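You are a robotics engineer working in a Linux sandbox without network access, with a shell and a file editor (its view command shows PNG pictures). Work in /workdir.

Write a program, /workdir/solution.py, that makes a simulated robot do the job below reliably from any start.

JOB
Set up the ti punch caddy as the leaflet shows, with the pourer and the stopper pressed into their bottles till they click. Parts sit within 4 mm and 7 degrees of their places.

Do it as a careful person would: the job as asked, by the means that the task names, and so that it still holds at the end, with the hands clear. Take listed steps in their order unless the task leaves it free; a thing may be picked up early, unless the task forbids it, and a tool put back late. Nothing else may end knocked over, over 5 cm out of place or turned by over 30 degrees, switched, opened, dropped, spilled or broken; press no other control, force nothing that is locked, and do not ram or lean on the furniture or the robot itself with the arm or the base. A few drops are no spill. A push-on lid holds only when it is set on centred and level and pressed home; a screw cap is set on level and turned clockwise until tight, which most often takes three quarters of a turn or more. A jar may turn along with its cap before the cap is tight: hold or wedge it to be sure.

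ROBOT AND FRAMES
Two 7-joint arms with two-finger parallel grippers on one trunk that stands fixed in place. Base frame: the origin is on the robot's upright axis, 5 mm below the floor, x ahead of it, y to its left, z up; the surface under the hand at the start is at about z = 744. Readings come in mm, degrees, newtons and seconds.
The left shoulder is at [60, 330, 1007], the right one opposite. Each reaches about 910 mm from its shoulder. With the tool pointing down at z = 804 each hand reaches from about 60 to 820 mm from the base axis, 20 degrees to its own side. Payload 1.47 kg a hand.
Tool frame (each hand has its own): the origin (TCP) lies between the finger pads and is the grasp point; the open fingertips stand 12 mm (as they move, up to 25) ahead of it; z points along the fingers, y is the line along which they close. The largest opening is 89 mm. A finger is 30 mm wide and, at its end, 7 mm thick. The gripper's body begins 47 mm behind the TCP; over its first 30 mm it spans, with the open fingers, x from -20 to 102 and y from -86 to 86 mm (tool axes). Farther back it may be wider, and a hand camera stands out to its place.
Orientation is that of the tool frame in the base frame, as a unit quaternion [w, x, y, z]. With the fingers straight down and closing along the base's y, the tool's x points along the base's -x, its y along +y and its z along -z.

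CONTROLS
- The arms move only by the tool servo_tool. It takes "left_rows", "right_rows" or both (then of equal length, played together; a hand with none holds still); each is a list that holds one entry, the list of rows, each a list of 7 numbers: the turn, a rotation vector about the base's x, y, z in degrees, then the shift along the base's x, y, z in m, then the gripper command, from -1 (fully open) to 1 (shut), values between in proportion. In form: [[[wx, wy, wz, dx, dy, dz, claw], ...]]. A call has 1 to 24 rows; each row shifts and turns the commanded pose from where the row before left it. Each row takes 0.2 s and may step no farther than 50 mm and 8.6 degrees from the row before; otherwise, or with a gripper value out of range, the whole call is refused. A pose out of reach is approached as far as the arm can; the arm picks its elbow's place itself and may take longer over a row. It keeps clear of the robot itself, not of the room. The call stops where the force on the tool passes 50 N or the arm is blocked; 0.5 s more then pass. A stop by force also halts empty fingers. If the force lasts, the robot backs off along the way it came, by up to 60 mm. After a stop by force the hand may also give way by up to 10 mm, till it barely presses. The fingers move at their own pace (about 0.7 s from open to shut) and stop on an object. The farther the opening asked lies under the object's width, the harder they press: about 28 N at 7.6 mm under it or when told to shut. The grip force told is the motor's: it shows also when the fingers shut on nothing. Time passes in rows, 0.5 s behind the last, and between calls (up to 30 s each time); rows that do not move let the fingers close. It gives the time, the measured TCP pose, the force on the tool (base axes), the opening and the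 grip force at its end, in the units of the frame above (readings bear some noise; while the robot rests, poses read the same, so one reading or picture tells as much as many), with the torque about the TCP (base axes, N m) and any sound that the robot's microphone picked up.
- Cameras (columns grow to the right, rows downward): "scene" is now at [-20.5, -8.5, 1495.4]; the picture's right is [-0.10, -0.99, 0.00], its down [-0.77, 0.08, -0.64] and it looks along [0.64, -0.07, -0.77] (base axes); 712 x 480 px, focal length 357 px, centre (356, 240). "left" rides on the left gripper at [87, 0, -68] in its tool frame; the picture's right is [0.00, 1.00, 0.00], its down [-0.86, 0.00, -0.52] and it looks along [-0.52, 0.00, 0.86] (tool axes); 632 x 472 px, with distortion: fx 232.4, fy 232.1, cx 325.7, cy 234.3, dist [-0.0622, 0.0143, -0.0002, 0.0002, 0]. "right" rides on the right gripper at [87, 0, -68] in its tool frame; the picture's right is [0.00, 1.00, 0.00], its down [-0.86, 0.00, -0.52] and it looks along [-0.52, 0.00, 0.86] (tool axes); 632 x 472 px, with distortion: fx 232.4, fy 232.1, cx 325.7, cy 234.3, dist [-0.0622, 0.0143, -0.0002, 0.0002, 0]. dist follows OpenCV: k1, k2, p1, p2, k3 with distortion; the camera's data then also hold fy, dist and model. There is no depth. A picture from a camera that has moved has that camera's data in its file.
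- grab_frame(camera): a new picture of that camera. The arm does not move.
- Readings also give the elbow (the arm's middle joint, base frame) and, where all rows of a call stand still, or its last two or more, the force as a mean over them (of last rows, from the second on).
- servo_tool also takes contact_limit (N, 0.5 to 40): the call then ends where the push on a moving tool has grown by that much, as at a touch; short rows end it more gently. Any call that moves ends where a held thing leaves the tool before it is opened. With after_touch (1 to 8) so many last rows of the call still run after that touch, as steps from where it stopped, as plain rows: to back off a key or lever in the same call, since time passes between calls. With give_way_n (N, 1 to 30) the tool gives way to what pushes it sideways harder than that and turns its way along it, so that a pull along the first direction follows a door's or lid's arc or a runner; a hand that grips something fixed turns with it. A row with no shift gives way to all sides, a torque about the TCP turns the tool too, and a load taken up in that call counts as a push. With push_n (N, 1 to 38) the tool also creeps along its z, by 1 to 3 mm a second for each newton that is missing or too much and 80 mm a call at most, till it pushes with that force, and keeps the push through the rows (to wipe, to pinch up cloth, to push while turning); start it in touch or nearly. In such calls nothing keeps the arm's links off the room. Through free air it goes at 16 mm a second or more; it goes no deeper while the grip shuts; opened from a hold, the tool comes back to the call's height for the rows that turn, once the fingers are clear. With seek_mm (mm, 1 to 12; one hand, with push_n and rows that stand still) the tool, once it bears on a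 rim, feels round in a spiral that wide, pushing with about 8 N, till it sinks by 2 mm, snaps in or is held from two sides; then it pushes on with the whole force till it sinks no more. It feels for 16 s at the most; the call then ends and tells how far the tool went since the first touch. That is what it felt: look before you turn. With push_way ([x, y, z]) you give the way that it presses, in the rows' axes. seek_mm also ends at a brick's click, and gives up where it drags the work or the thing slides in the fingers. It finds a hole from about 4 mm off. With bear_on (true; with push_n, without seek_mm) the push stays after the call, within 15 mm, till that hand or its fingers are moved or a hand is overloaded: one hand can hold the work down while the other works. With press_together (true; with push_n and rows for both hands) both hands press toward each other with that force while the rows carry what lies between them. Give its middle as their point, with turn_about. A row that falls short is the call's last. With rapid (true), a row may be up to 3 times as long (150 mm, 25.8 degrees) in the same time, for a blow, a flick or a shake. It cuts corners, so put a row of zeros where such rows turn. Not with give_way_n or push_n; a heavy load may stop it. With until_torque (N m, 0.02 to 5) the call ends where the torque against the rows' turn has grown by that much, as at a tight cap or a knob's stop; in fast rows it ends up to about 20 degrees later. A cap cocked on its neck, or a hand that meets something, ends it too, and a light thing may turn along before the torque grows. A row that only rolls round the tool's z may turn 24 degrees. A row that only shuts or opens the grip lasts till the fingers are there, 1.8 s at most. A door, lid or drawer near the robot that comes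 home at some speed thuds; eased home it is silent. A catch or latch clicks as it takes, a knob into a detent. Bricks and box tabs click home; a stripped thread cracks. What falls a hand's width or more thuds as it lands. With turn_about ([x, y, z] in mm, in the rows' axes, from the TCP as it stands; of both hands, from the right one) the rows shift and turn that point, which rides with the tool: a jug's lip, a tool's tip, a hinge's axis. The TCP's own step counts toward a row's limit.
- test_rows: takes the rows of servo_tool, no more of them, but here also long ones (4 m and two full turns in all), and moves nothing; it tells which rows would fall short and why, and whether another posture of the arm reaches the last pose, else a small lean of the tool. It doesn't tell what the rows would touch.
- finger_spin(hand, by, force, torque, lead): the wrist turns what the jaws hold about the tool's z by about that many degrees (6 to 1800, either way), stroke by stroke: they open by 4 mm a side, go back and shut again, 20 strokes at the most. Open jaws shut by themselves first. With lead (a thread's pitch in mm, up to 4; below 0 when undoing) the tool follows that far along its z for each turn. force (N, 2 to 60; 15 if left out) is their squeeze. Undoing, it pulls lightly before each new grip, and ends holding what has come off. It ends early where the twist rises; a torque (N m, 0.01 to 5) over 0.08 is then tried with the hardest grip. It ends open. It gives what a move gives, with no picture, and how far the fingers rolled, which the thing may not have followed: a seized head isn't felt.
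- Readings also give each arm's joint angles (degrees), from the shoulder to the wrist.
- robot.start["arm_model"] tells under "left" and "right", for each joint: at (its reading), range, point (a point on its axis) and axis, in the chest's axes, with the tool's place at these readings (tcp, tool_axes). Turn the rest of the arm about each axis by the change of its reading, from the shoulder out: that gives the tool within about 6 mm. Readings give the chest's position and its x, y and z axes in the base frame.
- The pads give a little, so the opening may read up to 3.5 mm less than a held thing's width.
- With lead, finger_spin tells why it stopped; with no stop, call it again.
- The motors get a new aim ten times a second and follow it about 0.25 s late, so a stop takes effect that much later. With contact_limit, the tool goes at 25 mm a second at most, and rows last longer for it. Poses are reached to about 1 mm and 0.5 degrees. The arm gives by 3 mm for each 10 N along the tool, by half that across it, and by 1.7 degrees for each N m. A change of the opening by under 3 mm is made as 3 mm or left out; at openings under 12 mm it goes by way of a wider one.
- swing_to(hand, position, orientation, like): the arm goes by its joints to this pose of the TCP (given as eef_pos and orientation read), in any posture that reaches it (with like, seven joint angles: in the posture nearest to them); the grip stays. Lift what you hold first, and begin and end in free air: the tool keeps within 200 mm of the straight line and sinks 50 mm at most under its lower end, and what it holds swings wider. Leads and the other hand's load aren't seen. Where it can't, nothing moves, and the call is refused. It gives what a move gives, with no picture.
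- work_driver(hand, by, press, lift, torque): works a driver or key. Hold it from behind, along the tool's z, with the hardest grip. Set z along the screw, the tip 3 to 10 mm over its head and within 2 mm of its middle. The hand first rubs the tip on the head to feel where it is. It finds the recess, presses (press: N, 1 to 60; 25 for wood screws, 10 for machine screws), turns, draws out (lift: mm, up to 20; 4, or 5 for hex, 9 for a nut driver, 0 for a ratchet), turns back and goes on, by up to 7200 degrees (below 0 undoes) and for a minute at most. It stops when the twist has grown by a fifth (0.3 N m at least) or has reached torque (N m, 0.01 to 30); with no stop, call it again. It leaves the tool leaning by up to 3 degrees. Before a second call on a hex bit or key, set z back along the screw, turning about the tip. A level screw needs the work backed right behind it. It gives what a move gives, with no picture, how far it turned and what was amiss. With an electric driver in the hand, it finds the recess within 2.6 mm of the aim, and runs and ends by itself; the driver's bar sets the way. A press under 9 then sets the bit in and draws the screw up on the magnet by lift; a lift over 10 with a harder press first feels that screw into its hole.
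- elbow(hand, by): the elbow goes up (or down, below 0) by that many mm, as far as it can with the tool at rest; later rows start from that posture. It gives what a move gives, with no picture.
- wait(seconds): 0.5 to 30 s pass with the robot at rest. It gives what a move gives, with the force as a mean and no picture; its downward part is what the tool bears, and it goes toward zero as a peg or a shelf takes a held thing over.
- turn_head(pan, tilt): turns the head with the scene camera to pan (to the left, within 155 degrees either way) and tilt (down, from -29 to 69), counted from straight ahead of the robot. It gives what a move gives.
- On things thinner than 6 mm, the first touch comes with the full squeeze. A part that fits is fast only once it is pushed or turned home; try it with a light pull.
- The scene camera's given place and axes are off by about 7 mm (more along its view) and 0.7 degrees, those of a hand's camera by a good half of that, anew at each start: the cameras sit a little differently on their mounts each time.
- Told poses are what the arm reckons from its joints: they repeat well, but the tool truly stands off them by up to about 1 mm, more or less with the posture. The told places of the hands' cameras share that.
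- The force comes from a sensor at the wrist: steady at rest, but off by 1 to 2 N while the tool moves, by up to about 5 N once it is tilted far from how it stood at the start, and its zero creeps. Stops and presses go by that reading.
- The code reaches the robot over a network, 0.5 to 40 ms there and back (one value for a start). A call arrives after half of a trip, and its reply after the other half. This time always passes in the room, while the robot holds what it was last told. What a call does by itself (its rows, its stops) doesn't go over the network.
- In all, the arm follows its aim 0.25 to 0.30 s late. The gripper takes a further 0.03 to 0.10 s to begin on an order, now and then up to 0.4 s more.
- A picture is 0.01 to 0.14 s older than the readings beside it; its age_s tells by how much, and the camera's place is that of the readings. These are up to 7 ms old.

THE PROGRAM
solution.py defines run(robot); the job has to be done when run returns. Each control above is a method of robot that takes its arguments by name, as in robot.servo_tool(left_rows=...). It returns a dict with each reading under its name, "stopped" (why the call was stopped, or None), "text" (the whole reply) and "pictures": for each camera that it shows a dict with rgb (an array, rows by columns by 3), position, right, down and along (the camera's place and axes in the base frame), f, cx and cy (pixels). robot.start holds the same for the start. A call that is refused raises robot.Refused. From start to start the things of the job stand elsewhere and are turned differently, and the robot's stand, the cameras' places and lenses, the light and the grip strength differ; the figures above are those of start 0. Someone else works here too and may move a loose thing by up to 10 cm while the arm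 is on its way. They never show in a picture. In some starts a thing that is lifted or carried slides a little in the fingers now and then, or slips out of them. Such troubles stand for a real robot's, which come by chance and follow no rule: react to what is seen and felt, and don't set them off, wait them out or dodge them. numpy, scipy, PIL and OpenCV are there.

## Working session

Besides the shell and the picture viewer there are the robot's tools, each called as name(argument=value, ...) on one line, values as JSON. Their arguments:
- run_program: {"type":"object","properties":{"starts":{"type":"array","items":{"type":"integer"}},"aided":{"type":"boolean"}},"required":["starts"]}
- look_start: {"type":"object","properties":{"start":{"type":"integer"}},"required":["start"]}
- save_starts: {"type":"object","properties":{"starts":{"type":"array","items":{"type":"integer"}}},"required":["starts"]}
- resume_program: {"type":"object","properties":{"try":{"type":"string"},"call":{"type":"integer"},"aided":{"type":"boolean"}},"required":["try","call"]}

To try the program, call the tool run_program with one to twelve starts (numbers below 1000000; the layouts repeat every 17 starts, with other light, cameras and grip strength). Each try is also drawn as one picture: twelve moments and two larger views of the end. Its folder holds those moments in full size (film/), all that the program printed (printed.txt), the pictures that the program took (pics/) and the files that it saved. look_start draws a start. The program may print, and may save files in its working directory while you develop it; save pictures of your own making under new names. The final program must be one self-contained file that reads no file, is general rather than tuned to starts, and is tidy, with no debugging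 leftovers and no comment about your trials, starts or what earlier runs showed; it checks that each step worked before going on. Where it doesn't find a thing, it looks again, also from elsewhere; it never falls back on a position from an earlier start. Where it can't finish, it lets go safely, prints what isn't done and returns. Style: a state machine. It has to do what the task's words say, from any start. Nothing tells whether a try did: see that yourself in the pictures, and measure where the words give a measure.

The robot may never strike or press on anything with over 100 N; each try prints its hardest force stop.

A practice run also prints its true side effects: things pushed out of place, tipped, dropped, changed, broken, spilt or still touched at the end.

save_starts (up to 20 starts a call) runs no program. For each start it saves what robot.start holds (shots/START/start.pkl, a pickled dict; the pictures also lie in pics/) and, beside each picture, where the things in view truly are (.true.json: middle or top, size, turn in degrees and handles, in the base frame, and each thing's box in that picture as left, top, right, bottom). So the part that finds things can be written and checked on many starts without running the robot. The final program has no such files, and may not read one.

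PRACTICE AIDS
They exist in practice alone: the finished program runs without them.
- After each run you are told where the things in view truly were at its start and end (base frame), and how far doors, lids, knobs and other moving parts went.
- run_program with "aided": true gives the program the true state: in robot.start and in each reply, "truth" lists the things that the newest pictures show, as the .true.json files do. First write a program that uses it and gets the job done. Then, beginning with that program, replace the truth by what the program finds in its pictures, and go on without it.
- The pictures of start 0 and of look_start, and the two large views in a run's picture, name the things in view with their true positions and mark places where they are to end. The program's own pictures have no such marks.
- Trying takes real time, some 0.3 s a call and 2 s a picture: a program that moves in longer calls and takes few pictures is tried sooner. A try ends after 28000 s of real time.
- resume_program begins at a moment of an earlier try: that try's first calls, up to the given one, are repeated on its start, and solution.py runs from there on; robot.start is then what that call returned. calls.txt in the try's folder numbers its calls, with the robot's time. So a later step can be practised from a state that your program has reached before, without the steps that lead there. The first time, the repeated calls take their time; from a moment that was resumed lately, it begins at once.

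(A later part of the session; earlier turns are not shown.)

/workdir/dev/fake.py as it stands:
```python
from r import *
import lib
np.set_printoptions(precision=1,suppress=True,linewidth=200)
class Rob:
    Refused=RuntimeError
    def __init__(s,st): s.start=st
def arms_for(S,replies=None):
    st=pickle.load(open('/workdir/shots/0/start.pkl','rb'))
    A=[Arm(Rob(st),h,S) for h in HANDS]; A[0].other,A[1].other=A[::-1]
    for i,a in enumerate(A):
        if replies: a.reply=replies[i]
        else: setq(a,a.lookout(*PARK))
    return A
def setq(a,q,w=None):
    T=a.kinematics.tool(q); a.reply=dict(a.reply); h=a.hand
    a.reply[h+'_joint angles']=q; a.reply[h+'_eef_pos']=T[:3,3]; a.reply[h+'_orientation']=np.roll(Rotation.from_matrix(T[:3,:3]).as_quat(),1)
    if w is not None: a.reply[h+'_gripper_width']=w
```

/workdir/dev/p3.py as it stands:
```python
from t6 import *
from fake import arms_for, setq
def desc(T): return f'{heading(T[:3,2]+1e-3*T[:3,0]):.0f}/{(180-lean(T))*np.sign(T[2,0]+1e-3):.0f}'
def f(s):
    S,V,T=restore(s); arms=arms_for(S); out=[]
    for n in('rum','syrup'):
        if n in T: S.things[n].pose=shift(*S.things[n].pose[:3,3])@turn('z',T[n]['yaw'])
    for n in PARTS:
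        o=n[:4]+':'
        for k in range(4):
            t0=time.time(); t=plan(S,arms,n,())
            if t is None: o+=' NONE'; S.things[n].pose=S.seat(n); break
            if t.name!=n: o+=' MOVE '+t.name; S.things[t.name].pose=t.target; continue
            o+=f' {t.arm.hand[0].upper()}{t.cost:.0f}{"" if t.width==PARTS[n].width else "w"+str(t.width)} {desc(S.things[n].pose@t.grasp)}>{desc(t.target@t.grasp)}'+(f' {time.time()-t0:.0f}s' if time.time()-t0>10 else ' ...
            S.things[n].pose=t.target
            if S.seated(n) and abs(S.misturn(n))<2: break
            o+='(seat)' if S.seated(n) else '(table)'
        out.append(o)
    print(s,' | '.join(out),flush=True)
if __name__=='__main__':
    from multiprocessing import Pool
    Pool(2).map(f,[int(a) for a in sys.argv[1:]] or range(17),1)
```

```bash
cd /workdir && cat src/35_things.py src/70_arm.py
```

```text
# ------------------------------------------------------------------ things

@dataclass(eq=False)
class Kind:
    """What is known of a thing beforehand, in its own frame."""
    shape: Shape
    probes: list                    # (colour, points); the first does not depend on its turn
    pitch: tuple                    # steps of the search for it, in mm and degrees
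    rests: tuple = (np.eye(4),)     # the ways it can rest on the table
    look: Shape = None              # what shows in pictures, where that is not its shape
    label: tuple = None             # the radius and the weights of its label
    fallen: "Kind" = None           # its probes and look when it lies, where those differ

    def seen(self, pose):
        return self.fallen if self.fallen and lean(pose) > 45 else self

    @property
    def tall(self):
        return self.shape.cloud[:, 2].max() > 100

    def rests_like(self, pose):
        """The rests that lean about like the pose, the likest first."""
        rests = sorted(self.rests, key=lambda rest: -dot(rest[2, :3], pose[2, :3]))
        return [rest for rest in rests if abs(lean(rest) - lean(rests[0])) < 9]

    @property
    def sloping(self):
        """The step in which slopes are tried, where it lies with one end on something else."""
        return min(1300 / np.ptp(self.shape.cloud[:, 2]), 22)

    @cached_property
    def traces(self):
        """Its probes where the table need not be behind it: its own colours, and the change to the picture."""
        skin = self.shape.cloud
        inner = skin[np.linspace(0, len(skin) - 1, 23).astype(int)] * (0.8, 0.8, 1)
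        own = [(colour, points) for colour, points in self.probes if ("not" in colour) == ("table" in colour)]
        return [("new", points) for _, points in own] + [("new", inner), *own]

    def resting(self, rest):
        return shift(z=-apply(rest, self.shape.cloud)[:, 2].min()) @ rest


@dataclass(eq=False)
class Thing:
    kind: Kind
    pose: np.ndarray

    @property
    def cloud(self):
        return apply(self.pose, self.kind.shape.cloud)


def spine(low, high, count=4):
    return line(low * UP, high * UP, count)


def border(x, y, z, count=8):
    ends = [line((s * x, -y / 2, z), (s * x, y / 2, z), 3) for s in (-1, 1)]
    return np.vstack(ends + [line((-x, s * y, z), (x, s * y, z), count) for s in (-1, 1)])


def board(length, depth, height, holes=()):
    return Shape([Slab(length, (-depth / 2, height), (depth / 2, height), height, 6)],
                 [round_edge(r, height - 0.5, int(8 + r), x) for x, r in holes])


def bottle(radius, shoulder, neck_radius, neck, top, level, liquid, label):
    body = Shape([Cone(0, shoulder, radius), Cone(shoulder, neck, radius, neck_radius), Cone(neck, top, neck_radius)])
    foil = Cone(neck, top - 4, neck_radius)
    beside = [("table", spine(10, neck, 5) + (0, side * (radius + 13), 0)) for side in (-1, 1)]
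    fallen = Kind(
        body,
        [("not table", ring(10, level / 2, 4)), ("warm", spine(10, level - 5, 8)), ("warm", spine(neck + 4, top - 8)),
         ("not warm", spine(-22, top + 16, 2)), *beside],
        (8, 10), look=Shape([Cone(6, level, radius - 3.8), foil], colour="warm", slack=1))
    marks = [round_edge(radius - 3.8, level, 48), round_edge(neck_radius, top - 4, 24),
             round_edge(neck_radius - 0.2, top, 12)]
    return Kind(
        body,
        [(liquid, ring(radius - 8, level, 8)), ("foil", spine(neck - 6, neck + 8)),
         ("not table", spine(top - 8, top, 2)), ("table", ring(radius + 16, level, 12))],
        (8, 360), (np.eye(4), LYING @ shift(z=-level / 2)), Shape([foil], marks), (radius + 0.2, label), fallen)


def glass():
    """Its gilt band shows as a dull ring while it stands, and as a bright arch when it lies."""
    body, arch = Shape([Cone(0, 70, 21, 28)]), ring(27.7, 66.5, 24)[9:16]
    band = [round_edge(28, 70, 48), round_edge(27.25, 62.8, 32)]
    fallen = Kind(
        body,
        [("gilt", arch[2:5]), ("gilt", arch), ("haze", spine(20, 45)), ("not haze", spine(100, 130))],
        (4, 15), look=Shape(body.pieces, [edge[edge[:, 0] < -7] for edge in band], slack=1))
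    return Kind(
        body,
        [("rim", ring(27.5, 67, 12)), ("rim", ring(27.5, 67, 30)),
         ("not rim", np.vstack([ring(17, 67, 8), ring(38, 67, 12)])), ("table", ring(14, 50, 6))],
        (4, 360), (np.eye(4), turn("y", 84.3) @ shift(z=-68)), Shape([], band), fallen=fallen)


def lime():
    """It belongs on its cut side; on its round side it stays at almost any lean."""
    pieces = [Dome(25.4, 24)]
    fallen = Kind(
        Shape(pieces, [round_edge(24.5, -0.1, 32)], slack=2),
        [("flesh", ring(6, 0, 4)), ("flesh", ring(18, 0, 12)), ("not flesh", ring(29, 0, 12))],
        (8, 20))
    return Kind(
        Shape(pieces, colour="lime", slack=2),
        [("lime", ring(18, 6, 8)), ("not lime", ring(34, 6, 8))],
        (8, 360), tuple(turn("y", angle) for angle in (0, 120, 135, 150, 165, 179)), fallen=fallen)


def page(across, heights):
    return np.vstack([line((-across, 0.56 * z - 97, z), (across, 0.56 * z - 97, z), 6) for z in heights])


LYING = turn("y", 90)
SEATS = {"rum": -121.9, "syrup": -47.8, "lime": 20.9, "glass": 89.4, "stick": 145}      # along the caddy
BORES = {"rum": 26.85, "syrup": 22.1, "glass": 23.4, "stick": 3.95}                     # radii of the deep seats
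BEND, SPOUT = (-1.7, 0, 43), (-12.1, 0, 60)
PRONGS = ring(14.8, 191.4, 5)

# A label spans LABEL_ARC to either side of its bottle's -y. It is told from the glass by the tones
# at some heights, weighted as here: on the label their sum is positive.
LABEL_ARC = 70
RUM_LABEL = dict.fromkeys((39, 43), (-1.15, -0.2, -1.25)) | dict.fromkeys((49, 52), (-0.25, -0.05, 1.45))
SYRUP_LABEL = dict.fromkeys((44, 61), (0.2, -2.15, 1.25)) | {71: (-1.25, 1.8, -1.65)}

KINDS = {
    "caddy": Kind(
        board(336, 90, 36, [(SEATS[name], radius) for name, radius in BORES.items()]),
        [("walnut", ring(30, 36, 6)), ("walnut", border(160, 37, 36)), ("table", border(186, 66, 0)),
         ("hollow", np.vstack([ring(17, 36, 8, SEATS[name]) for name in ("rum", "syrup", "glass")]))],
        (14, 10)),
    "leaflet": Kind(
        Shape([Slab(420, (0.56 * z - 97, z), (0.56 * z - 60, z + 66), 2, 15) for z in range(1, 200, 66)]
              + [Slab(420, (-97, 2), (97, 2), 2, 30), Slab(260, (15, 200), (97, 2), 2, 30)]),
        [("paper", ring(30, 170, 4)), ("paper", page(200, (10, 90, 170, 255))),
         ("not paper", np.vstack([page(200, (-18, 283)), page(228, (40, 130, 220))[[0, 5, 6, 11, 12, 17]]]))],
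        (25, 10), look=Shape([Slab(420, (-97, 2), (51, 265), 2, 15)])),
    "block": Kind(
        board(180, 52, 29),
        [("pale", ring(16, 29, 6)), ("pale", border(85, 21, 29)), ("not pale", border(106, 42, 15))],
        (8, 10)),
    "rum": bottle(26, 108, 12.6, 140, 170, 97.6, "amber", RUM_LABEL),
    "syrup": bottle(21, 75, 11.3, 102.5, 125, 69.8, "ruby", SYRUP_LABEL),
    "lime": lime(),
    "stopper": Kind(
        Shape([Cone(-14.5, -13, 5, 6), Cone(-13, 0, 6), Cone(0, 12.5, 11.9), Cone(12.5, 14, 11.9, 10.5)]),
        [("red", spine(6, 8, 2)), ("red", ring(8, 8, 6)), ("cork", spine(-13, -8, 3))],
        (5, 20), tuple(turn("y", a) @ shift(z=-7) for a in (90, 180))),
    "pourer": Kind(
        Shape([Cone(-17.6, -15.5, 5.6, 6.9), Cone(-15.5, 0, 6.9), Cone(0, 12, 12.75), Cone(12, 16.5, 12.3, 4),
               Cone(16.5, 38, 4.1, 3.55), Cone(38, BEND, 3.55, 3.35), Cone(BEND, SPOUT, 3.35, 2.3, 3)]),
        [("black", ring(7, 5, 4)), ("black", np.vstack([ring(9, 5, 6), spine(-16, -8)])),
         ("steel", np.vstack([spine(22, 42), line(BEND, SPOUT, 4, 0.15)])),
         ("not black", np.vstack([ring(21, 5, 8), ring(8, 28, 4), spine(-30, -26, 2)]))],
        (5, 8), tuple(LYING @ turn("z", a) @ shift(z=-5) for a in (148, -148))),
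    "stick": Kind(
        Shape([Cone(0, 4, 2.2, 3.6), Cone(4, 185.5, 3.6)] + [Cone(185.5, p, 1.75, weight=1.5) for p in PRONGS]),
        [("pale", spine(90, 94, 2)), ("pale", spine(20, 180, 9)), ("cork", ring(9, 189, 5)),
         ("cork", spine(3, 8, 2)), ("not cork", spine(-9, -5, 2)),
         ("not cork", np.vstack([ring(14, z, 4)[1::2] for z in (10, 60, 110, 160)]))],
        (5, 4), (turn("y", 86.6) @ shift(z=-92), turn("y", 87.4) @ turn("z", 36) @ shift(z=-92))),
    "glass": glass(),
}


@dataclass
class Part:
    """Where a part belongs, and how it can be held.

    A hold is the tool's tilt from the part's axis, a height on that axis, and how far that point
    lies from the fingertips and from the pads' lower side. A pinch only serves to move a lying
    part to a better spot: it is a height on the axis, the width there, and the jaws' skew.
    """
    base: str                       # the thing that takes it
    seat: np.ndarray                # its pose in that thing's frame
    depth: float                    # how far it goes in
    entered: float                  # the height over its seat below which it may be let go
    period: int                     # the turn after which it looks the same; 0 if it is round
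    width: float                    # at a hold
    holds: list
    pinches: tuple = ()
    cap: float = 0                  # the height at which it is pressed home, if it has to be
    twists: tuple = ()              # its holds once it is seated, where those differ
    belly: tuple = None             # the width and the holds once it has fallen, where those differ
    slants: tuple = ()              # leans from which it topples into its usual rest
    soft: bool = False

    @property
    def shallow(self):
        """Whether its height does not tell if it is in its seat or on the rim."""
        return self.depth < self.entered


def neck_holds(z, half):
    shares = (0, 1, 2), (15, 0.9, 1.5), (30, 0.85, 1.1), (45, 0.85, 0.85), (60, 1.1, 0.85), (75, 1.3, 0.9)
    return [(tilt, z, half * tip, min(half * side, 15)) for tilt, tip, side in shares]


def belly_holds(z):
    return [(tilt, z, 12, 15) for tilt in (45, 60, 75, 90)]


def collar_holds(z):
    return [(90, z, 9, 8), (75, z, 5.5, 13), (60, z, 6, 22), (45, z, 6, 23), (25, z, 4, 10), (0, z, 5, 15)]


PARTS = {
    "rum": Part("caddy", shift(SEATS["rum"], 0, 14), 24, 10, 360, 24.6, neck_holds(158, 12),
                [(height, 52, 0) for height in (70, 92, 40)], belly=(52, belly_holds(75))),
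    "pourer": Part("rum", shift(z=170), 18, 13.5, 360, 25.6, collar_holds(6),
                   [(6, 25.6, 0), (6, 28, 25), (-10, 13.8, 0), (30, 6.4, 0)], 15,
                   [(0, 6, 3.5, 15), (15, 6, 3, 10), (30, 7, 4, 8), (45, 7, 4, 6), (90, 6, 9, 3.5)]),
    "syrup": Part("caddy", shift(SEATS["syrup"], 0, 18), 20, 9, 360, 22.2, neck_holds(116, 9),
                  [(height, 42, 0) for height in (55, 25)], belly=(42, belly_holds(53))),
    "stopper": Part("syrup", shift(z=125), 15, 11, 0, 23.6, collar_holds(7),
                    [(8, 23.6, 0), (-9, 12, 0), (7, 27, 30), (7, 26.5, 45),
                     (1.3, 32, 60), (0.7, 32, 70), (0.2, 30.5, 80), (0, 29, 90)], 14, slants=(25,)),
    "lime": Part("caddy", shift(SEATS["lime"], 0, 33), 5, 9, 0, 51,
                 [(0, 6, 3, 15), (15, 7.5, 3, 8), (30, 8.5, 4, 6), (45, 9.2, 5, 5), (60, 8.6, 6, 4)],
                 [(3, 51, 0)], slants=(20, 35, 50, 60), soft=True),
    "glass": Part("caddy", shift(SEATS["glass"], 0, 24), 14, 7, 0, 56,
                  [(tilt, 68, 16, 15) for tilt in range(0, 61, 15)] + [(75, 54, 14, 15), (90, 50, 14, 15)],
                  [(58, 56, 0), (35, 52, 0), (12, 47, 0)]),
    "stick": Part("caddy", shift(SEATS["stick"], 0, 7), 31, 15, 72, 7,
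                  [(90, 125, 6.5, 15), (90, 100, 5, 15), (75, 145, 5.5, 19), (60, 150, 5.5, 23)],
                  [(height, 7, 0) for height in (162, 150, 110, 70, 25)]),
}

# From where a seated part is measured: the height looked at, the camera's distance and elevation,
# its best bearings in the part's frame, and the least number of such views.
AROUND = range(0, 360, 30)
SIGHTS = {
    "rum": (90, 180, 42, (-25, -155), 1),
    "pourer": (25, 105, 42, (150, 210, 180, 300, 330), 2),
    "syrup": (60, 160, 42, (-25, -155), 1),
    "stopper": (5, 130, 55, AROUND, 0),
    "lime": (10, 150, 45, AROUND, 2),
    "glass": (55, 170, 62, AROUND, 0),
    "stick": (175, 120, 55, AROUND, 1),
}


# -------------------------------------------------------------------- arms

OPEN = 89.0


class Trouble(Exception):
    """A step did not work."""


class Arm:
    """One arm with its hand and camera, and its latest readings."""

    def __init__(self, robot, hand, scene):
        self.robot, self.hand, self.scene = robot, hand, scene
        self.side = 1 if hand == "left" else -1
        self.kinematics = Kinematics(robot.start["arm_model"][hand], robot.start["chest position"])
        self.reply = robot.start
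        self.aim, self.opening = self.pose, OPEN        # as last commanded
        self.other = None

    def reading(self, name):
        return np.array(self.reply[f"{self.hand}_{name}"], float)

    @property
    def pose(self):
        T = shift(*self.reading("eef_pos"))
        T[:3, :3] = Rotation.from_quat(np.roll(self.reading("orientation"), -1)).as_matrix()
        return T

    @property
    def joints(self):
        return self.reading("joint angles")

    @property
    def width(self):
        return float(self.reading("gripper_width"))

    @property
    def gripping(self):
        return self.width > 3 and self.reading("gripper_force") > 2

    @cached_property
    def parked(self):
        """The posture in which the arm waits while the other one works."""
        return self.lookout(*PARK)

    @cached_property
    def parked_cloud(self):
        F = self.kinematics.frames(self.parked)
        return np.vstack([apply(F[k], grid(zip(s[:3] - s[3:6], s[:3] + s[3:6]), 45))
                          for k, solids in {**LINK_SOLIDS, 7: gripper(OPEN)}.items() for s in solids])

    def rest(self, seconds):
        self.reply = self.robot.wait(seconds=seconds)

    def look(self):
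        self.rest(0.5)
        picture = self.robot.grab_frame(camera=self.hand)["pictures"][self.hand]
        return View(picture, self.scene.cameras[self.hand], self.reading("eef_pos"), self.width)

    def rows(self, steps):
        claw = 1 - 2 * self.opening / OPEN
        rows = [[*map(float, s[3:]), *(float(d) / 1000 for d in s[:3]), claw] for s in steps]
        return {f"{self.hand}_rows": [rows]}

    def reaches(self, poses):
        steps = [difference(a, b) for a, b in zip((self.aim, *poses), poses)]
        return "every row is in reach" in self.robot.test_rows(**self.rows(steps))["text"]

    def step(self, steps, **options):
        """Plays steps of shift and turn; false if something stopped them."""
        for k in range(0, len(steps), 24):
            self.reply = self.robot.servo_tool(**self.rows(steps[k:k + 24]), **options)
            if self.reply["stopped"]:
                self.aim = self.pose
                return False
        self.aim = reduce(nudged, steps, self.aim)
        return True

    def move(self, *poses, pace=15, **options):
        """Goes straight through the poses, by `pace` mm a row."""
        steps = []
        for a, b in zip((self.aim, *poses), poses):
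            way = difference(a, b)
            count = 1 + int(max(np.linalg.norm(way[:3]) / pace, np.linalg.norm(way[3:]) / 6))
            steps += [way / count] * count
        return self.step(steps, **options)

    def jaws(self, opening):
        opening = float(np.clip(opening, 0, OPEN))
        if opening != self.opening:
            self.opening = opening
            self.step(np.zeros((2, 6)))

    def grip(self, width, gently):
        """Shuts the jaws on a thing of that width, or closes them in steps till they just press."""
        for opening in np.arange(width - 5, width - 12, -3) if gently else (0,):
            self.jaws(opening)
            if self.reading("gripper_force") > 5:
                break

    def push_till_click(self):
        """Pushes straight down, ever harder, while keeping the tool from straying; true at a click."""
        rest, spot, force = self.reading("ft_force"), self.pose[:3, 3], np.zeros(3)
        while force[2] < MOST_PUSH - 2 and self.pose[2, 3] > spot[2] - 14:
            lag = (self.aim - self.pose)[:3, 3]
            way = 0.3 * force + 0.7 * (spot - self.pose[:3, 3])
            way[2] = -np.clip((MOST_PUSH - force[2]) / 3, 1, 4)
            if lag[2] < -MOST_LAG:
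                way = lag * min(MOST_PUSH / max(force[2], 1) - 1, 1)
            free = self.step([np.r_[way, 0, 0, 0]])
            if any(sound in str(self.reply.get("heard")) for sound in ("snap", "click")):
                return True
            if not free:
                break
            force = self.reading("ft_force") - rest
        return False

    def swing(self, posture):
        """Goes to a posture by the joints; false where that is refused."""
        T = self.kinematics.tool(posture)
        quaternion = np.roll(Rotation.from_matrix(T[:3, :3]).as_quat(), 1)
        try:
            self.reply = self.robot.swing_to(hand=self.hand, position=T[:3, 3].tolist(),
                                             orientation=quaternion.tolist(), like=posture.tolist())
        except self.robot.Refused:
            return False
        self.aim = self.pose
        return True

    def assume(self, posture):
        """Goes to a posture; by rows where the wrist is to bend up, as a swing may flip it there."""
        count = 2 + int(np.abs(posture - self.joints).max() / 10)
        way = self.kinematics.tool(line(self.joints, posture, min(count, 24))[1:])
        if (posture[5] < 5 and self.reaches(way)) or not self.swing(posture):
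            if self.move(*way, pace=25) and self.astray(posture, 12):
                self.swing(posture)
        if self.reply["stopped"] or np.abs(difference(self.pose, way[-1])).max() > 6:
            self.aim = self.pose
            raise Trouble(f"the {self.hand} arm did not arrive ({self.reply['stopped']})")

    def travel(self, posture, opening=None, held=None):
        """Goes to a posture by a free route, with that opening or with the named part in the hand."""
        space = Space(self.scene, self, [held])
        if opening is not None:
            if min(space.hand_room(self.pose, w) for w in np.linspace(self.width, opening, 4)[1:].round()) < 0:
                self.park()
            self.jaws(opening)
        load = held and (KINDS[held].shape, inv(self.pose) @ self.scene.things[held].pose)
        for tries_left in (2, 1, 0):
            stops = space.way_to(posture, load)
            if not stops:
                raise Trouble(f"the {self.hand} arm has no free way")
            for stop in stops:
                self.assume(stop)
                if held:
                    self.scene.things[held].pose = self.pose @ load[1]
                if tries_left and self.astray(stop) and not np.allclose(stop, posture):
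                    break
            else:
                return

    def astray(self, posture, limit=120):
        """Whether a link of the arm stands far from where the posture has it."""
        return np.ptp(self.kinematics.frames([posture, self.joints])[..., :3, 3], axis=0).max() > limit

    def lookout(self, x, y, azimuth, tilt):
        """The posture for a pose high over the table; y and azimuth count toward the arm's own side."""
        Q, awkward = self.kinematics.postures(shift(x, self.side * y, HIGH) @ pointing(self.side * azimuth, tilt))
        return Q[awkward.argmin()]

    def park(self):
        if np.abs(difference(self.pose, self.kinematics.tool(self.parked))).max() > 6 or self.astray(self.parked):
            self.travel(self.parked)
```

```bash
cd /workdir && cat src/50_scene.py; cat dev/p9.py | head -80
```

```text
# ------------------------------------------------------------------- scene

AREA = ((250, 1200), (-750, 750))                       # where the table may lie
POSE_ERROR = (0.45, 0.45, 0.45, 0.05, 0.05, 0.05)       # of the tool, from one view to another
RANGE_ERROR = 1.5                                       # of a thing's distance, as its size tells it
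ON_TABLE = (8, 8, 0, 0, 0, 5)                           # how far a thing may be off its guessed pose
PROPPED = (8, 8, 5, 8, 8, 8)
IN_SEAT = (1.2, 1.2, 0.7, 0.2, 0.2, 0)
LEANING = (0.7, 0.7, 0.7, 2, 2, 0)
FIRM = (0.3, 1, 0.3, 0.12, 0.12, 0.12)                  # in the fingers, in the tool's axes
SLID = (3, 1, 3, 1, 6, 1)
SUNK = (0.6, 0.6, 3, 0.2, 0.2, 0.2)
UNMOVED = (0.7, 0.7, 0.3, 0, 0, 0.15)
LEANS = np.vstack([ring(1.3 * k, 0, max(6 * k, 1)) for k in range(5)])
GOOD_TURN, GOOD_LEAN = 3.5, 1.8                         # of a part in its seat
GOOD_OFFSET = (3.3, 3.3, 2.2)                           # of a part in a shallow recess
MERITS = (0.47, 0.4, 0.33)                              # of colours times edges, as more views come in
SURE = 0.52                                             # the merit at which a search ends
CANDIDATES = 4                                          # how many doubtful places a search brings up
UNSEEN = 0.3                                            # what a hidden point counts for


class Place(Enum):
    """Where a loose thing may have come to rest."""
    TABLE = auto()
    BOARD = auto()
    PROPPED = auto()


def grid(limits, pitch):
    axes = [np.arange(low, high + pitch / 2, pitch) for low, high in limits]
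    return np.stack(np.meshgrid(*axes, indexing="ij"), axis=-1).reshape(-1, len(axes)).astype(float)


def shown(colour, points, looks):
    """The share of the visible points, along the last axis, that show the colour."""
    total, count = 0.0, 0.0
    for view, cover in looks:
        uv = view.project(points)
        seen = view.sees(points, cover, uv)
        total, count = total + dot(view.colour(colour, uv), seen), count + seen.sum(-1)
    lacking = np.maximum(0.3 * len(looks) * points.shape[-2] - count, 0)
    return (total + UNSEEN * lacking) / (count + lacking)


def likeness(probes, poses, looks):
    """How well the pictures show the probes' colours at each pose, from 0 to 1."""
    shares = [shown(colour, points @ poses[:, :3, :3].transpose(0, 2, 1) + poses[:, None, :3, 3], looks)
              for colour, points in probes]
    return np.exp(np.log(np.maximum(shares, 0.01)).mean(0))


class Scene:
    """What the hands' cameras have found out about the table and the things on it."""

    def __init__(self):
        self.cameras = {hand: Camera() for hand in HANDS}
        self.table = 740.0
        self.outline = None
        self.things = {}

    def others(self, *names):
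        return [thing for name, thing in self.things.items() if name not in names]

    def seat(self, name):
        seat = self.things[PARTS[name].base].pose @ PARTS[name].seat
        return spun(seat, heading(self.things["caddy"].pose[:, 0]) - heading(seat[:, 0]))

    def seated(self, name, pose=None):
        """Whether the part stands in its seat, however it is turned."""
        if name not in PARTS or not {name, PARTS[name].base} <= self.things.keys():
            return False
        pose = self.things[name].pose if pose is None else pose
        limits = GOOD_OFFSET if PARTS[name].shallow else 16
        return np.linalg.norm((pose - self.seat(name))[:3, 3] / limits) < 1 and lean(pose) < 15

    def leans(self, name):
        return KINDS[name].tall and lean(self.things[name].pose) > GOOD_LEAN

    def misturn(self, name):
        """By how much a seated part is turned from how it should stand."""
        angle = heading(self.things[name].pose[:, 0]) - heading(self.things["caddy"].pose[:, 0])
        return wrap(angle, PARTS[name].period) if PARTS[name].period else 0.0

    def put(self, name, pose):
        """Notes a thing's pose; the parts seated in it go along."""
        change = pose @ inv(self.things[name].pose)
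        for other, part in PARTS.items():
            if part.base == name and other in self.things and self.seated(other):
                self.put(other, change @ self.things[other].pose)
        self.things[name].pose = pose

    def hover(self, name, pose):
        """The pose above this one at which the part is clear of what it stands in or lies against."""
        rise = PARTS[name].depth if self.seated(name, pose) else 35 * (lean(pose) > 20)
        return shift(z=HOVER + rise) @ pose

    def inset(self, spots):
        """How far inside the table's edge the spots lie."""
        inward = unit(np.roll(self.outline, -1, axis=0) - self.outline)[:, ::-1] * (-1, 1)
        return dot(spots[:, None] - self.outline, inward).min(1)

    def room(self, spots, name):
        """How far the spots lie from all things but the named one, as seen from above."""
        clouds = [thing.cloud[:, :2] for thing in self.others(name)]
        return cKDTree(np.vstack(clouds + [np.zeros((1, 2))])).query(spots)[0]

    def ledge(self, spots):
        """The height of the board that lies at each spot; 0 where the table is bare."""
        heights = np.zeros(len(spots))
        for board in (self.things[name] for name in ("caddy", "block") if name in self.things):
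            local = (spots - board.pose[:2, 3]) @ board.pose[:2, :2]
            corner = board.kind.shape.cloud.max(0)
            heights[(np.abs(local) < corner[:2]).all(1)] = corner[2]
        return heights

    def spots(self, name, place, spots):
        """Those of the spots at which a thing may rest in that place, each with its height."""
        room, ledge, level = self.room(spots, name), self.ledge(spots), np.full(len(spots), self.table)
        if place is Place.TABLE:
            return np.c_[spots, level][(room > 9) & (self.inset(spots) > 20)]
        if place is Place.BOARD:
            return np.c_[spots, level + ledge][ledge > 0]
        beside = cKDTree(spots[ledge > 0]).query(spots)[0] < 70
        return np.vstack([np.c_[spots, level + rise][beside] for rise in (6, 20, 34, 48)])

    def find_table(self, views):
        spots = grid(AREA, 10)
        points = np.c_[spots, np.full(len(spots), self.table)][:, None] + ring(4, 0, 3)
        bare = spots[shown("table", points, [(view, view.cover()) for view in views]) > 0.55]
        self.outline = cv2.convexHull(bare.astype(np.float32))[:, 0] if len(bare) > 500 else None
        return self.outline is not None

    def find_mounts(self, views):
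        """Places each camera on its hand by where the open fingers appear."""
        for camera in self.cameras.values():
            own = [view for view in views if view.camera is camera]
            view, told = own[0], inv(camera.told)
            edge = finger_edges(view.width).edges(camera.told[:3, 3])
            points, ahead = apply(told, edge[:, :3]), apply(told, edge[:, :3] + edge[:, 3:])
            normal = 1.5 * unit(view.pixels(ahead) - view.pixels(points))[:, ::-1] * (1, -1)
            shifts = grid(((-14, 14), (-12, 12), (-12, 16)), 1.2) * (1, 1, 1.6)
            image, scores = np.log(np.mean([v.image for v in own], axis=0) + 10), []
            for batch in np.array_split(shifts, 12):
                uv = view.pixels(points - batch[:, None])
                contrast = np.linalg.norm(sample(image, uv + normal) - sample(image, uv - normal), axis=-1)
                scores.extend(np.minimum(contrast, 1).mean(1))
            camera.mount = camera.told @ shift(*shifts[np.argmax(scores)])

    def calibrate(self, views):
        """Measures the cameras' mounts and the table's height on the fingers and the caddy."""
        caddy, cameras = self.things["caddy"], list(self.cameras.values())

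        def mounts(x):
            return {c: nudged(c.mount, step) for c, step in zip(cameras, x.reshape(-1, 6))}

        def place(x):
            mount, pose = mounts(x), nudged(caddy.pose, x[12:18])
            return [inv(nudged(view.tool, error) @ mount[view.camera]) @ pose
                    for view, error in zip(views, x[18:].reshape(-1, 6))
                    ] + [inv(mount[view.camera]) for view in views]

        tracks = [(view, caddy.kind.shape, view.cover(self.others("caddy"))) for view in views]
        tracks += [(view, finger_edges(view.width), None) for view in views]
        sigma = (3, 3, 3, 0.3, 0.3, 0.3) * 2 + (9, 9, 9, 0, 0, 3) + POSE_ERROR * len(views)
        x, met = fit_edges(tracks, place, sigma, (9, 7, 5, 3, 2, 1.5))
        if met > 0.6:
            for camera, mount in mounts(x).items():
                camera.mount = mount
            caddy.pose = nudged(caddy.pose, x[12:18])
            self.table = caddy.pose[2, 3]
        return met > 0.6

    def orient(self, views):
        """Finds the table and the caddy, and measures the cameras on them."""
        self.find_mounts(views)
        if not self.find_table(views):
            return False
        pose, score = next(self.search("caddy", np.eye(4), views))
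        self.things["caddy"] = Thing(KINDS["caddy"], pose)
        return score > 0.4 and self.calibrate(views)

    def search(self, name, rest, views, place=Place.TABLE, nearby=False):
        """The poses at which the colours of a thing that rests in that way show best, and how well."""
        kind, looks, propped = KINDS[name].seen(rest), self.looks(name, views), place is Place.PROPPED
        (pitch, turning), probes = kind.pitch, kind.traces if propped else kind.probes
        steps = np.array([pitch, pitch, 8 * propped, turning, kind.sloping * propped])
        area = [(c - 130, c + 130) for c in self.things[name].cloud.mean(0)[:2]] if nearby else AREA
        spots = self.spots(name, place, grid(area, pitch))

        def poses(places):
            T = turn("z", places[:, 3]) @ turn("y", places[:, 4]) @ rest
            T[:, :3, 3] += places[:, :3] + (kind.resting(rest) - rest)[:3, 3]
            if propped:
                T[:, 2, 3] = np.maximum(T[:, 2, 3], self.table - (T[:, 2, :3] @ kind.shape.cloud.T).min(1))
            return T.astype(np.float32)

        def fittest(places, probes, count):
            batches = np.array_split(places, 1 + len(places) // 1500)
            score = np.hstack([likeness(probes, poses(batch), looks) for batch in batches])
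            order = np.argsort(-score)[:count]
            return places[order[score[order] >= 0.3 * score.max()]], score.max()

        likely = np.c_[spots, np.zeros((len(spots), 2))]
        if len(likely):
            likely, _ = fittest(likely, probes[:1], 100 * turning)
        while len(likely):
            places = likely
            tries = grid([(0, 0)] * 3 + [(0, 360 // turning - 1), (-(70 // kind.sloping) * propped, 3 * propped)], 1) * steps
            for scale, count in zip((1, 0.6, 0.4, 0.2, 0.1, 0.05), (30, 30, 10, 3, 1, 1)):
                places, score = fittest((places[:, None] + tries).reshape(-1, 5), probes, count)
                tries = np.unique(grid([(-1, 1)] * 5, 1) * steps, axis=0) * scale
            yield poses(places)[0].astype(float), score
            likely = likely[np.linalg.norm((likely - places)[:, :2], axis=1) > 30]

    def refine(self, name, pose, views, sigma=ON_TABLE, about=None, roll=0, reaches=(6, 4, 3, 2, 1.5)):
        """Fits a thing's edges; returns its pose and the share of its edges that were met.

        sigma is its freedom in the frame `about`, and roll that around its own axis.
        """
        about = shift(*pose[:3, 3]) if about is None else about
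        sights = [np.r_[unit((about - view.pose)[:3, 3]), 0, 0, 0] for view in views]
        errors = np.r_[np.multiply(POSE_ERROR, len(views) > 1), RANGE_ERROR]

        def moved(x):
            return about @ nudged(np.eye(4), x[:6]) @ inv(about) @ pose @ turn("z", x[6])

        def place(x):
            return [inv(nudged(view.pose, error[:6] + error[6] * sight)) @ moved(x)
                    for view, sight, error in zip(views, sights, x[7:].reshape(-1, 7))]

        kind = KINDS[name].seen(pose)
        shape = kind.look or kind.shape
        if sigma is PROPPED:        # the boards behind it are of its own colour
            shape = Shape(shape.pieces, shape.marks, slack=shape.slack)
        reaches = (20, 12, *reaches) if shape.colour or shape.slack > 1 else reaches
        tracks = [(view, shape, cover) for view, cover in self.looks(name, views)]
        x, met = fit_edges(tracks, place, np.r_[sigma, roll, np.tile(errors, len(views))], reaches)
        return moved(x), met

    def looks(self, name, views):
        return [(view, view.cover(self.others(name))) for view in views]

    def in_sight(self, name, view):
        """The share of a thing that the view should show."""
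        return view.sees(self.things[name].cloud, view.cover(self.others(name))).mean()

    def evidence(self, name, pose, views):
        return likeness(KINDS[name].seen(pose).probes, pose[None], self.looks(name, views))[0]

    def candidates(self, name, views, place, nearby):
        """Rounds of guesses at a thing's pose, one for each way it may rest in that place, with their scores."""
        rests = KINDS[name].rests_like(self.things[name].pose) if nearby else KINDS[name].rests
        if place is Place.PROPPED:
            views = [view for view in views if view.earlier]
            rests = [rest for rest in rests if views and 45 < lean(rest) < 135]
        searches = [self.search(name, rest, views, place, nearby) for rest in rests]
        for guesses in itertools.islice(itertools.zip_longest(*searches), CANDIDATES):
            yield filter(None, guesses)

    def find(self, name, views, merit=0.26, places=(Place.TABLE,), nearby=False, rival=0):
        """Searches for a thing and notes where it is, unless a rival fit meets more of its edges."""
        best = None
        for place in places:
            sigma, roll = (PROPPED, 15) if place is Place.PROPPED else (ON_TABLE, 0)
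            if sigma is PROPPED and best is not None:       # a freer fit has to be clearly better
                merit *= 1.25
            for guesses in self.candidates(name, views, place, nearby):
                for guess, score in guesses:
                    pivot = shift(*apply(guess, KINDS[name].seen(guess).probes[0][1]).mean(0))
                    for angle in (0, -10, 10, -20, 20) if lean(guess) > 45 and score > 0.6 else (0,):
                        if score > max(merit, 0.6 * nearby) and (merit < SURE or not angle):
                            start = pivot @ turn("z", angle) @ inv(pivot) @ guess
                            pose, met = self.refine(name, start, views, sigma, roll=roll)
                            if met > max(0.45, rival) and score * met > merit:
                                best, merit = pose, score * met
                if merit > SURE:
                    break
        if best is not None:
            self.things.setdefault(name, Thing(KINDS[name], best))
            self.put(name, best)
            self.read_label(name, views)
        return best is not None

    def track(self, name, views, sigma, turns=((0, 0, 0),), least=0.5, roll=0):
        """Measures a thing anew close to where it was, trying each of these turns about its own axes."""
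        guesses = [self.things[name].pose @ nudged(np.eye(4), np.r_[0, 0, 0, vector]) for vector in turns]
        fits = [self.refine(name, guess, views, sigma, roll=roll) for guess in guesses]
        pose, met = max(fits, key=lambda fit: fit[1])
        if met > least:
            self.put(name, pose)
        return met > least

    def track_seated(self, name, views):
        """Measures where a part stands in its seat, and whether a tall one leans."""
        if not KINDS[name].tall:
            return self.track(name, views, IN_SEAT)
        return (self.track(name, views, IN_SEAT, least=0.75)
                or self.track(name, views, LEANING, LEANS, least=0.45))

    def track_held(self, name, view):
        """Measures how a part lies in the fingers; false if it does not show there."""
        pose, pads = self.things[name].pose, view.tool @ shift(z=15)
        roll = 3 * (lean(pose) > 45 and bool(PARTS[name].period))
        guesses = [(pose @ turn("z", angle), FIRM, pads, abs(angle) / 300)
                   for angle in ((0, -12, 12, -24, 24, -36, 36) if roll else (0,))]
        guesses += [(shift(z=-drop) @ pose, SUNK, shift(*pads[:3, 3]), 0.14) for drop in range(3, 28, 5)]
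        guesses += [(pads @ shift(x, 0, z) @ turn("y", angle) @ inv(pads) @ pose, SLID, pads, 0.3)
                    for x, z, angle in itertools.product((0, -6, 6), (0, -6, 6), (0, -14, 14))]
        best, merit = pose, 0
        for guess, sigma, about, doubt in guesses:
            if merit < 0.88 - doubt and not (doubt and PARTS[name].soft):
                fitted, met = self.refine(name, guess, [view], sigma, about, roll)
                if met - doubt > merit + 0.02:
                    best, merit = fitted, met - doubt
        if merit > 0.35:
            self.things[name].pose = best
        return merit > 0.35 or (PARTS[name].soft and self.evidence(name, pose, [view]) > 0.35)

    def measure(self, name, views):
        """Measures how a part stands and is turned in its seat; false if the views leave that open."""
        if PARTS[name].shallow:
            self.track(PARTS[name].base, views, UNMOVED)
        period, there = PARTS[name].period, self.track_seated(name, views)
        if KINDS[name].label or not period:
            return there and self.read_label(name, views)
        sigma, leans = (LEANING, LEANS[:19]) if KINDS[name].tall else (IN_SEAT, LEANS[:1])
        turns = [tilt + angle * UP for tilt in leans for angle in range(0, period, 12)]
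        return self.track(name, views, sigma, turns, least=0.6, roll=10)

    def locate(self, name, views):
        """Measures a part that rests in its seat or on the table, or finds it nearby."""
        pose = self.things[name].pose
        if self.seated(name):
            return self.track_seated(name, views)
        lying, best, merit = lean(pose) > 45, pose, 0
        guesses = [(self.rested(name, rest, angle), 0.08 * rank)
                   for rank, rest in enumerate(KINDS[name].rests_like(pose)) for angle in {0, -3 * lying, 3 * lying}]
        for guess, doubt in guesses + [(pose, 0.02)]:
            fitted, met = self.refine(name, guess, views, (3, 3, 0.3, 0, 0, 5 * lying))
            if met - doubt > merit:
                best, merit = fitted, met - doubt
        if merit < 0.75 and self.find(name, views, nearby=True, rival=merit + 0.15):
            return True
        there = merit > 0.55 or (merit > 0.38 and merit * self.evidence(name, best, views) > 0.2)
        if there:
            self.put(name, best)
        return there

    def account_for(self, name, views, merit):
        """Finds a thing by a fit of that merit; at the least merit, it may also show faintly where it was."""
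        known, seated = name in self.things, self.seated(name)
        if name not in PARTS:
            return (known and self.locate(name, views)) or self.find(name, views, merit)
        least = 0.8 if KINDS[name].tall else 0.5
        if seated and self.refine(name, self.things[name].pose, views, UNMOVED)[1] > least:
            return True
        return ((seated and self.track_seated(name, views)) or (known and self.find_seated(name, views))
                or self.find(name, views, MERITS[0] if seated else merit, Place)
                or (known and self.find_cocked(name, views))
                or (known and merit == MERITS[-1] and self.locate(name, views)))

    def find_seated(self, name, views):
        """Whether a part has left its spot and fallen into its seat."""
        seat = self.seat(name)
        pose, met = self.refine(name, seat, views, (4, 4, 2, 1, 1, 0))
        there = (met > 0.55 and np.linalg.norm((pose - seat)[:3, 3]) < 8
                 and self.refine(name, self.things[name].pose, views, UNMOVED)[1] < 0.55)
        if there:
            self.things[name].pose = seat
        return there

    def find_cocked(self, name, views):
        """Whether a bottle has fallen with one edge into its seat, and leans far over."""
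        trial = copy(self)
        trial.things = {**self.things, name: Thing(KINDS[name], shift(z=9) @ self.seat(name))}
        there = KINDS[name].label and trial.track(name, views, PROPPED, 6 * LEANS, least=0.75)
        if there:
            self.put(name, trial.things[name].pose)
        return there

    def settle(self, name, inserted):
        """Lets a released part sink into its seat or onto the table."""
        thing = self.things[name]
        if inserted:
            seat = self.seat(name)
            thing.pose = spun(seat, heading(thing.pose[:, 0]) - heading(seat[:, 0]))
        else:
            thing.pose = self.rested(name, thing.kind.rests_like(thing.pose)[0])

    def drop(self, name):
        """Takes a part that has left the grip to have fallen straight down, till it is seen again."""
        thing = self.things[name]
        if not self.seated(name):
            thing.pose = shift(z=self.table - thing.cloud[:, 2].min()) @ thing.pose

    def rested(self, name, rest, angle=0):
        """A thing's pose if it comes to rest in that way on what is under it, turned by the angle."""
        T = self.things[name].pose @ inv(rest)
        height = self.table + (name in PARTS) * self.ledge(T[None, :2, 3])[0]
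        return shift(*T[:2, 3], height) @ turn("z", heading(T[:, 0]) + angle) @ KINDS[name].resting(rest)

    def watch(self, view, handled):
        """Follows loose things, other than the handled one, that the view shows to have been moved."""
        for name, thing in self.things.items():
            if (name != handled and not self.seated(name) and self.in_sight(name, view) > 0.7
                    and self.evidence(name, thing.pose, [view]) < 0.35):
                _, met = self.refine(name, thing.pose, [view])
                if met < 0.55:
                    self.find(name, [view], nearby=True, rival=met + 0.2)

    def read_label(self, name, views):
        """Turns a standing bottle so that its label is where it shows; true if sure enough to act on."""
        thing, score = self.things[name], np.zeros(360)
        if not thing.kind.label or lean(thing.pose) > 15:
            return True
        radius, weights = thing.kind.label
        for view in views:
            pose, _ = self.refine(name, thing.pose, [view], IN_SEAT, reaches=(3, 2, 1.5))
            behind = [other for other in PARTS if self.seated(other)
                      and dot((self.things[other].pose - pose)[:2, 3], (view.pose - pose)[:2, 3]) < 0]
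            cover = view.cover(self.others(name, *behind))
            toward = unit(apply(inv(pose), view.pose[:3, 3]) - ring(radius, 50, 360)) * (1, 1, 0)
            facing = (np.clip(2 * dot(unit(toward), ring(1, 0, 360)) - 0.9, 0, 1)
                      * np.clip(3 * np.linalg.norm(toward, axis=1) - 1, 0, 1))
            points = apply(pose, np.stack([ring(radius, z, 360) for z in weights]))
            tones = sample(np.dstack(view.tones), view.project(points))
            signal = np.einsum("zat,zt->a", tones, list(weights.values()))
            vote = np.clip(signal, -1, 1) * facing * view.sees(points, cover).all(0)
            score += sum(np.roll(vote, 90 + k) for k in range(-LABEL_ARC, LABEL_ARC + 1))
        best = np.argmax(score - 0.02 * np.abs(wrap(np.arange(360))))
        thing.pose = thing.pose @ turn("z", best)
        rivals = np.abs(wrap(np.arange(360) - best)) > max(9, abs(self.misturn(name)) / 2)
        return score[best] - score[rivals].max() > 3


from p8 import *
from fake import arms_for, setq
from p3 import desc
from types import SimpleNamespace as NS
def synth(i):
    rg=np.random.default_rng(i); S=base(i%17)
    if rg.random()<.5:
        S.outline=(S.outline*(1,-1))[::-1]
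        for n,t in S.things.items():
            h=heading(t.pose[:,0]); t.pose=t.pose.copy(); t.pose[1,3]*=-1
            if n not in PARTS: t.pose=spun(t.pose,180-2*h)
    mid=lambda n:apply(S.things[n].pose,KINDS[n].shape.cloud)[:,:2]
    cen={n:(mid(n).max(0)+mid(n).min(0))/2 for n in PARTS}; old={n:S.things.pop(n) for n in PARTS}
    spots=rg.permutation(list(cen.values())); xmax=spots[:,0].max()
    for n,spot in sorted(zip(PARTS,spots),key=lambda a:a[0]!='stick'):
        need=2 if rg.random()<.3 and n in('stick','pourer','stopper') else 20
        for k in range(999):
            p=spot+rg.normal(size=2)*(15+k/2)
            P=shift(*p,0)@turn('z',rg.uniform(0,360))@shift(*-cen[n],0)@old[n].pose
            c=apply(P,KINDS[n].shape.cloud)[:,:2]
            if p[0]<=xmax and S.room(c,n).min()>need and S.inset(c).min()>30 and not S.ledge(c).any(): break
        S.things[n]=Thing(KINDS[n],P)
    return S
def play(S,upto=None,verbose=False):
    arms=arms_for(S); out=[]; bad=False; moves=0
    for n in PARTS:
        if n==upto: return arms
        o=n[:4]+':'
        for k in range(6):
            t=(n=='rum' and not S.seated(n) and k<3 and fetching(S,arms,())) or next_transfer(S,arms,n,())
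            if t is None:
                o+=' NONE'+(f'(turn {S.misturn(n):.0f})' if S.seated(n) else ''); bad=True; S.things[n].pose=S.seat(n); break
            moves+=1
            if t.name!=n: o+=' MOVE '+t.name; S.things[t.name].pose=t.target; continue
            o+=f' {t.arm.hand[0].upper()}{t.cost:.0f}'
            S.things[n].pose=t.target
            if S.seated(n) and abs(S.misturn(n))<2: break
            o+='s' if S.seated(n) else 't'
        else: o+=' LOOP'; bad=True
        try:
            V=[NS(pose=shift(z=200)@S.things[n].pose)]
            for k in range(SIGHTS[n][-1]):
                a,q=viewpoint(S,arms,arms[0],n,V); V.append(NS(pose=a.kinematics.tool(q)@S.cameras[a.hand].mount))
            if PARTS[n].cap: pressing(S,arms,n)
        except Trouble as e: o+=f' [{e}]'; bad=True
        out.append(o)
    return bad,moves,' | '.join(out)
def f(i):
    t0=time.time(); bad,moves,o=play(synth(i))
    print('BAD' if bad else 'ok ',i,f'L{i%17} {moves} moves {time.time()-t0:.0f}s',o,flush=True)
if __name__=='__main__':
    from multiprocessing import Pool
    a=[int(x) for x in sys.argv[1:]]
    Pool(2).map(f,range(-a[0],a[1]) if a[0]<=0 else a,1)
```

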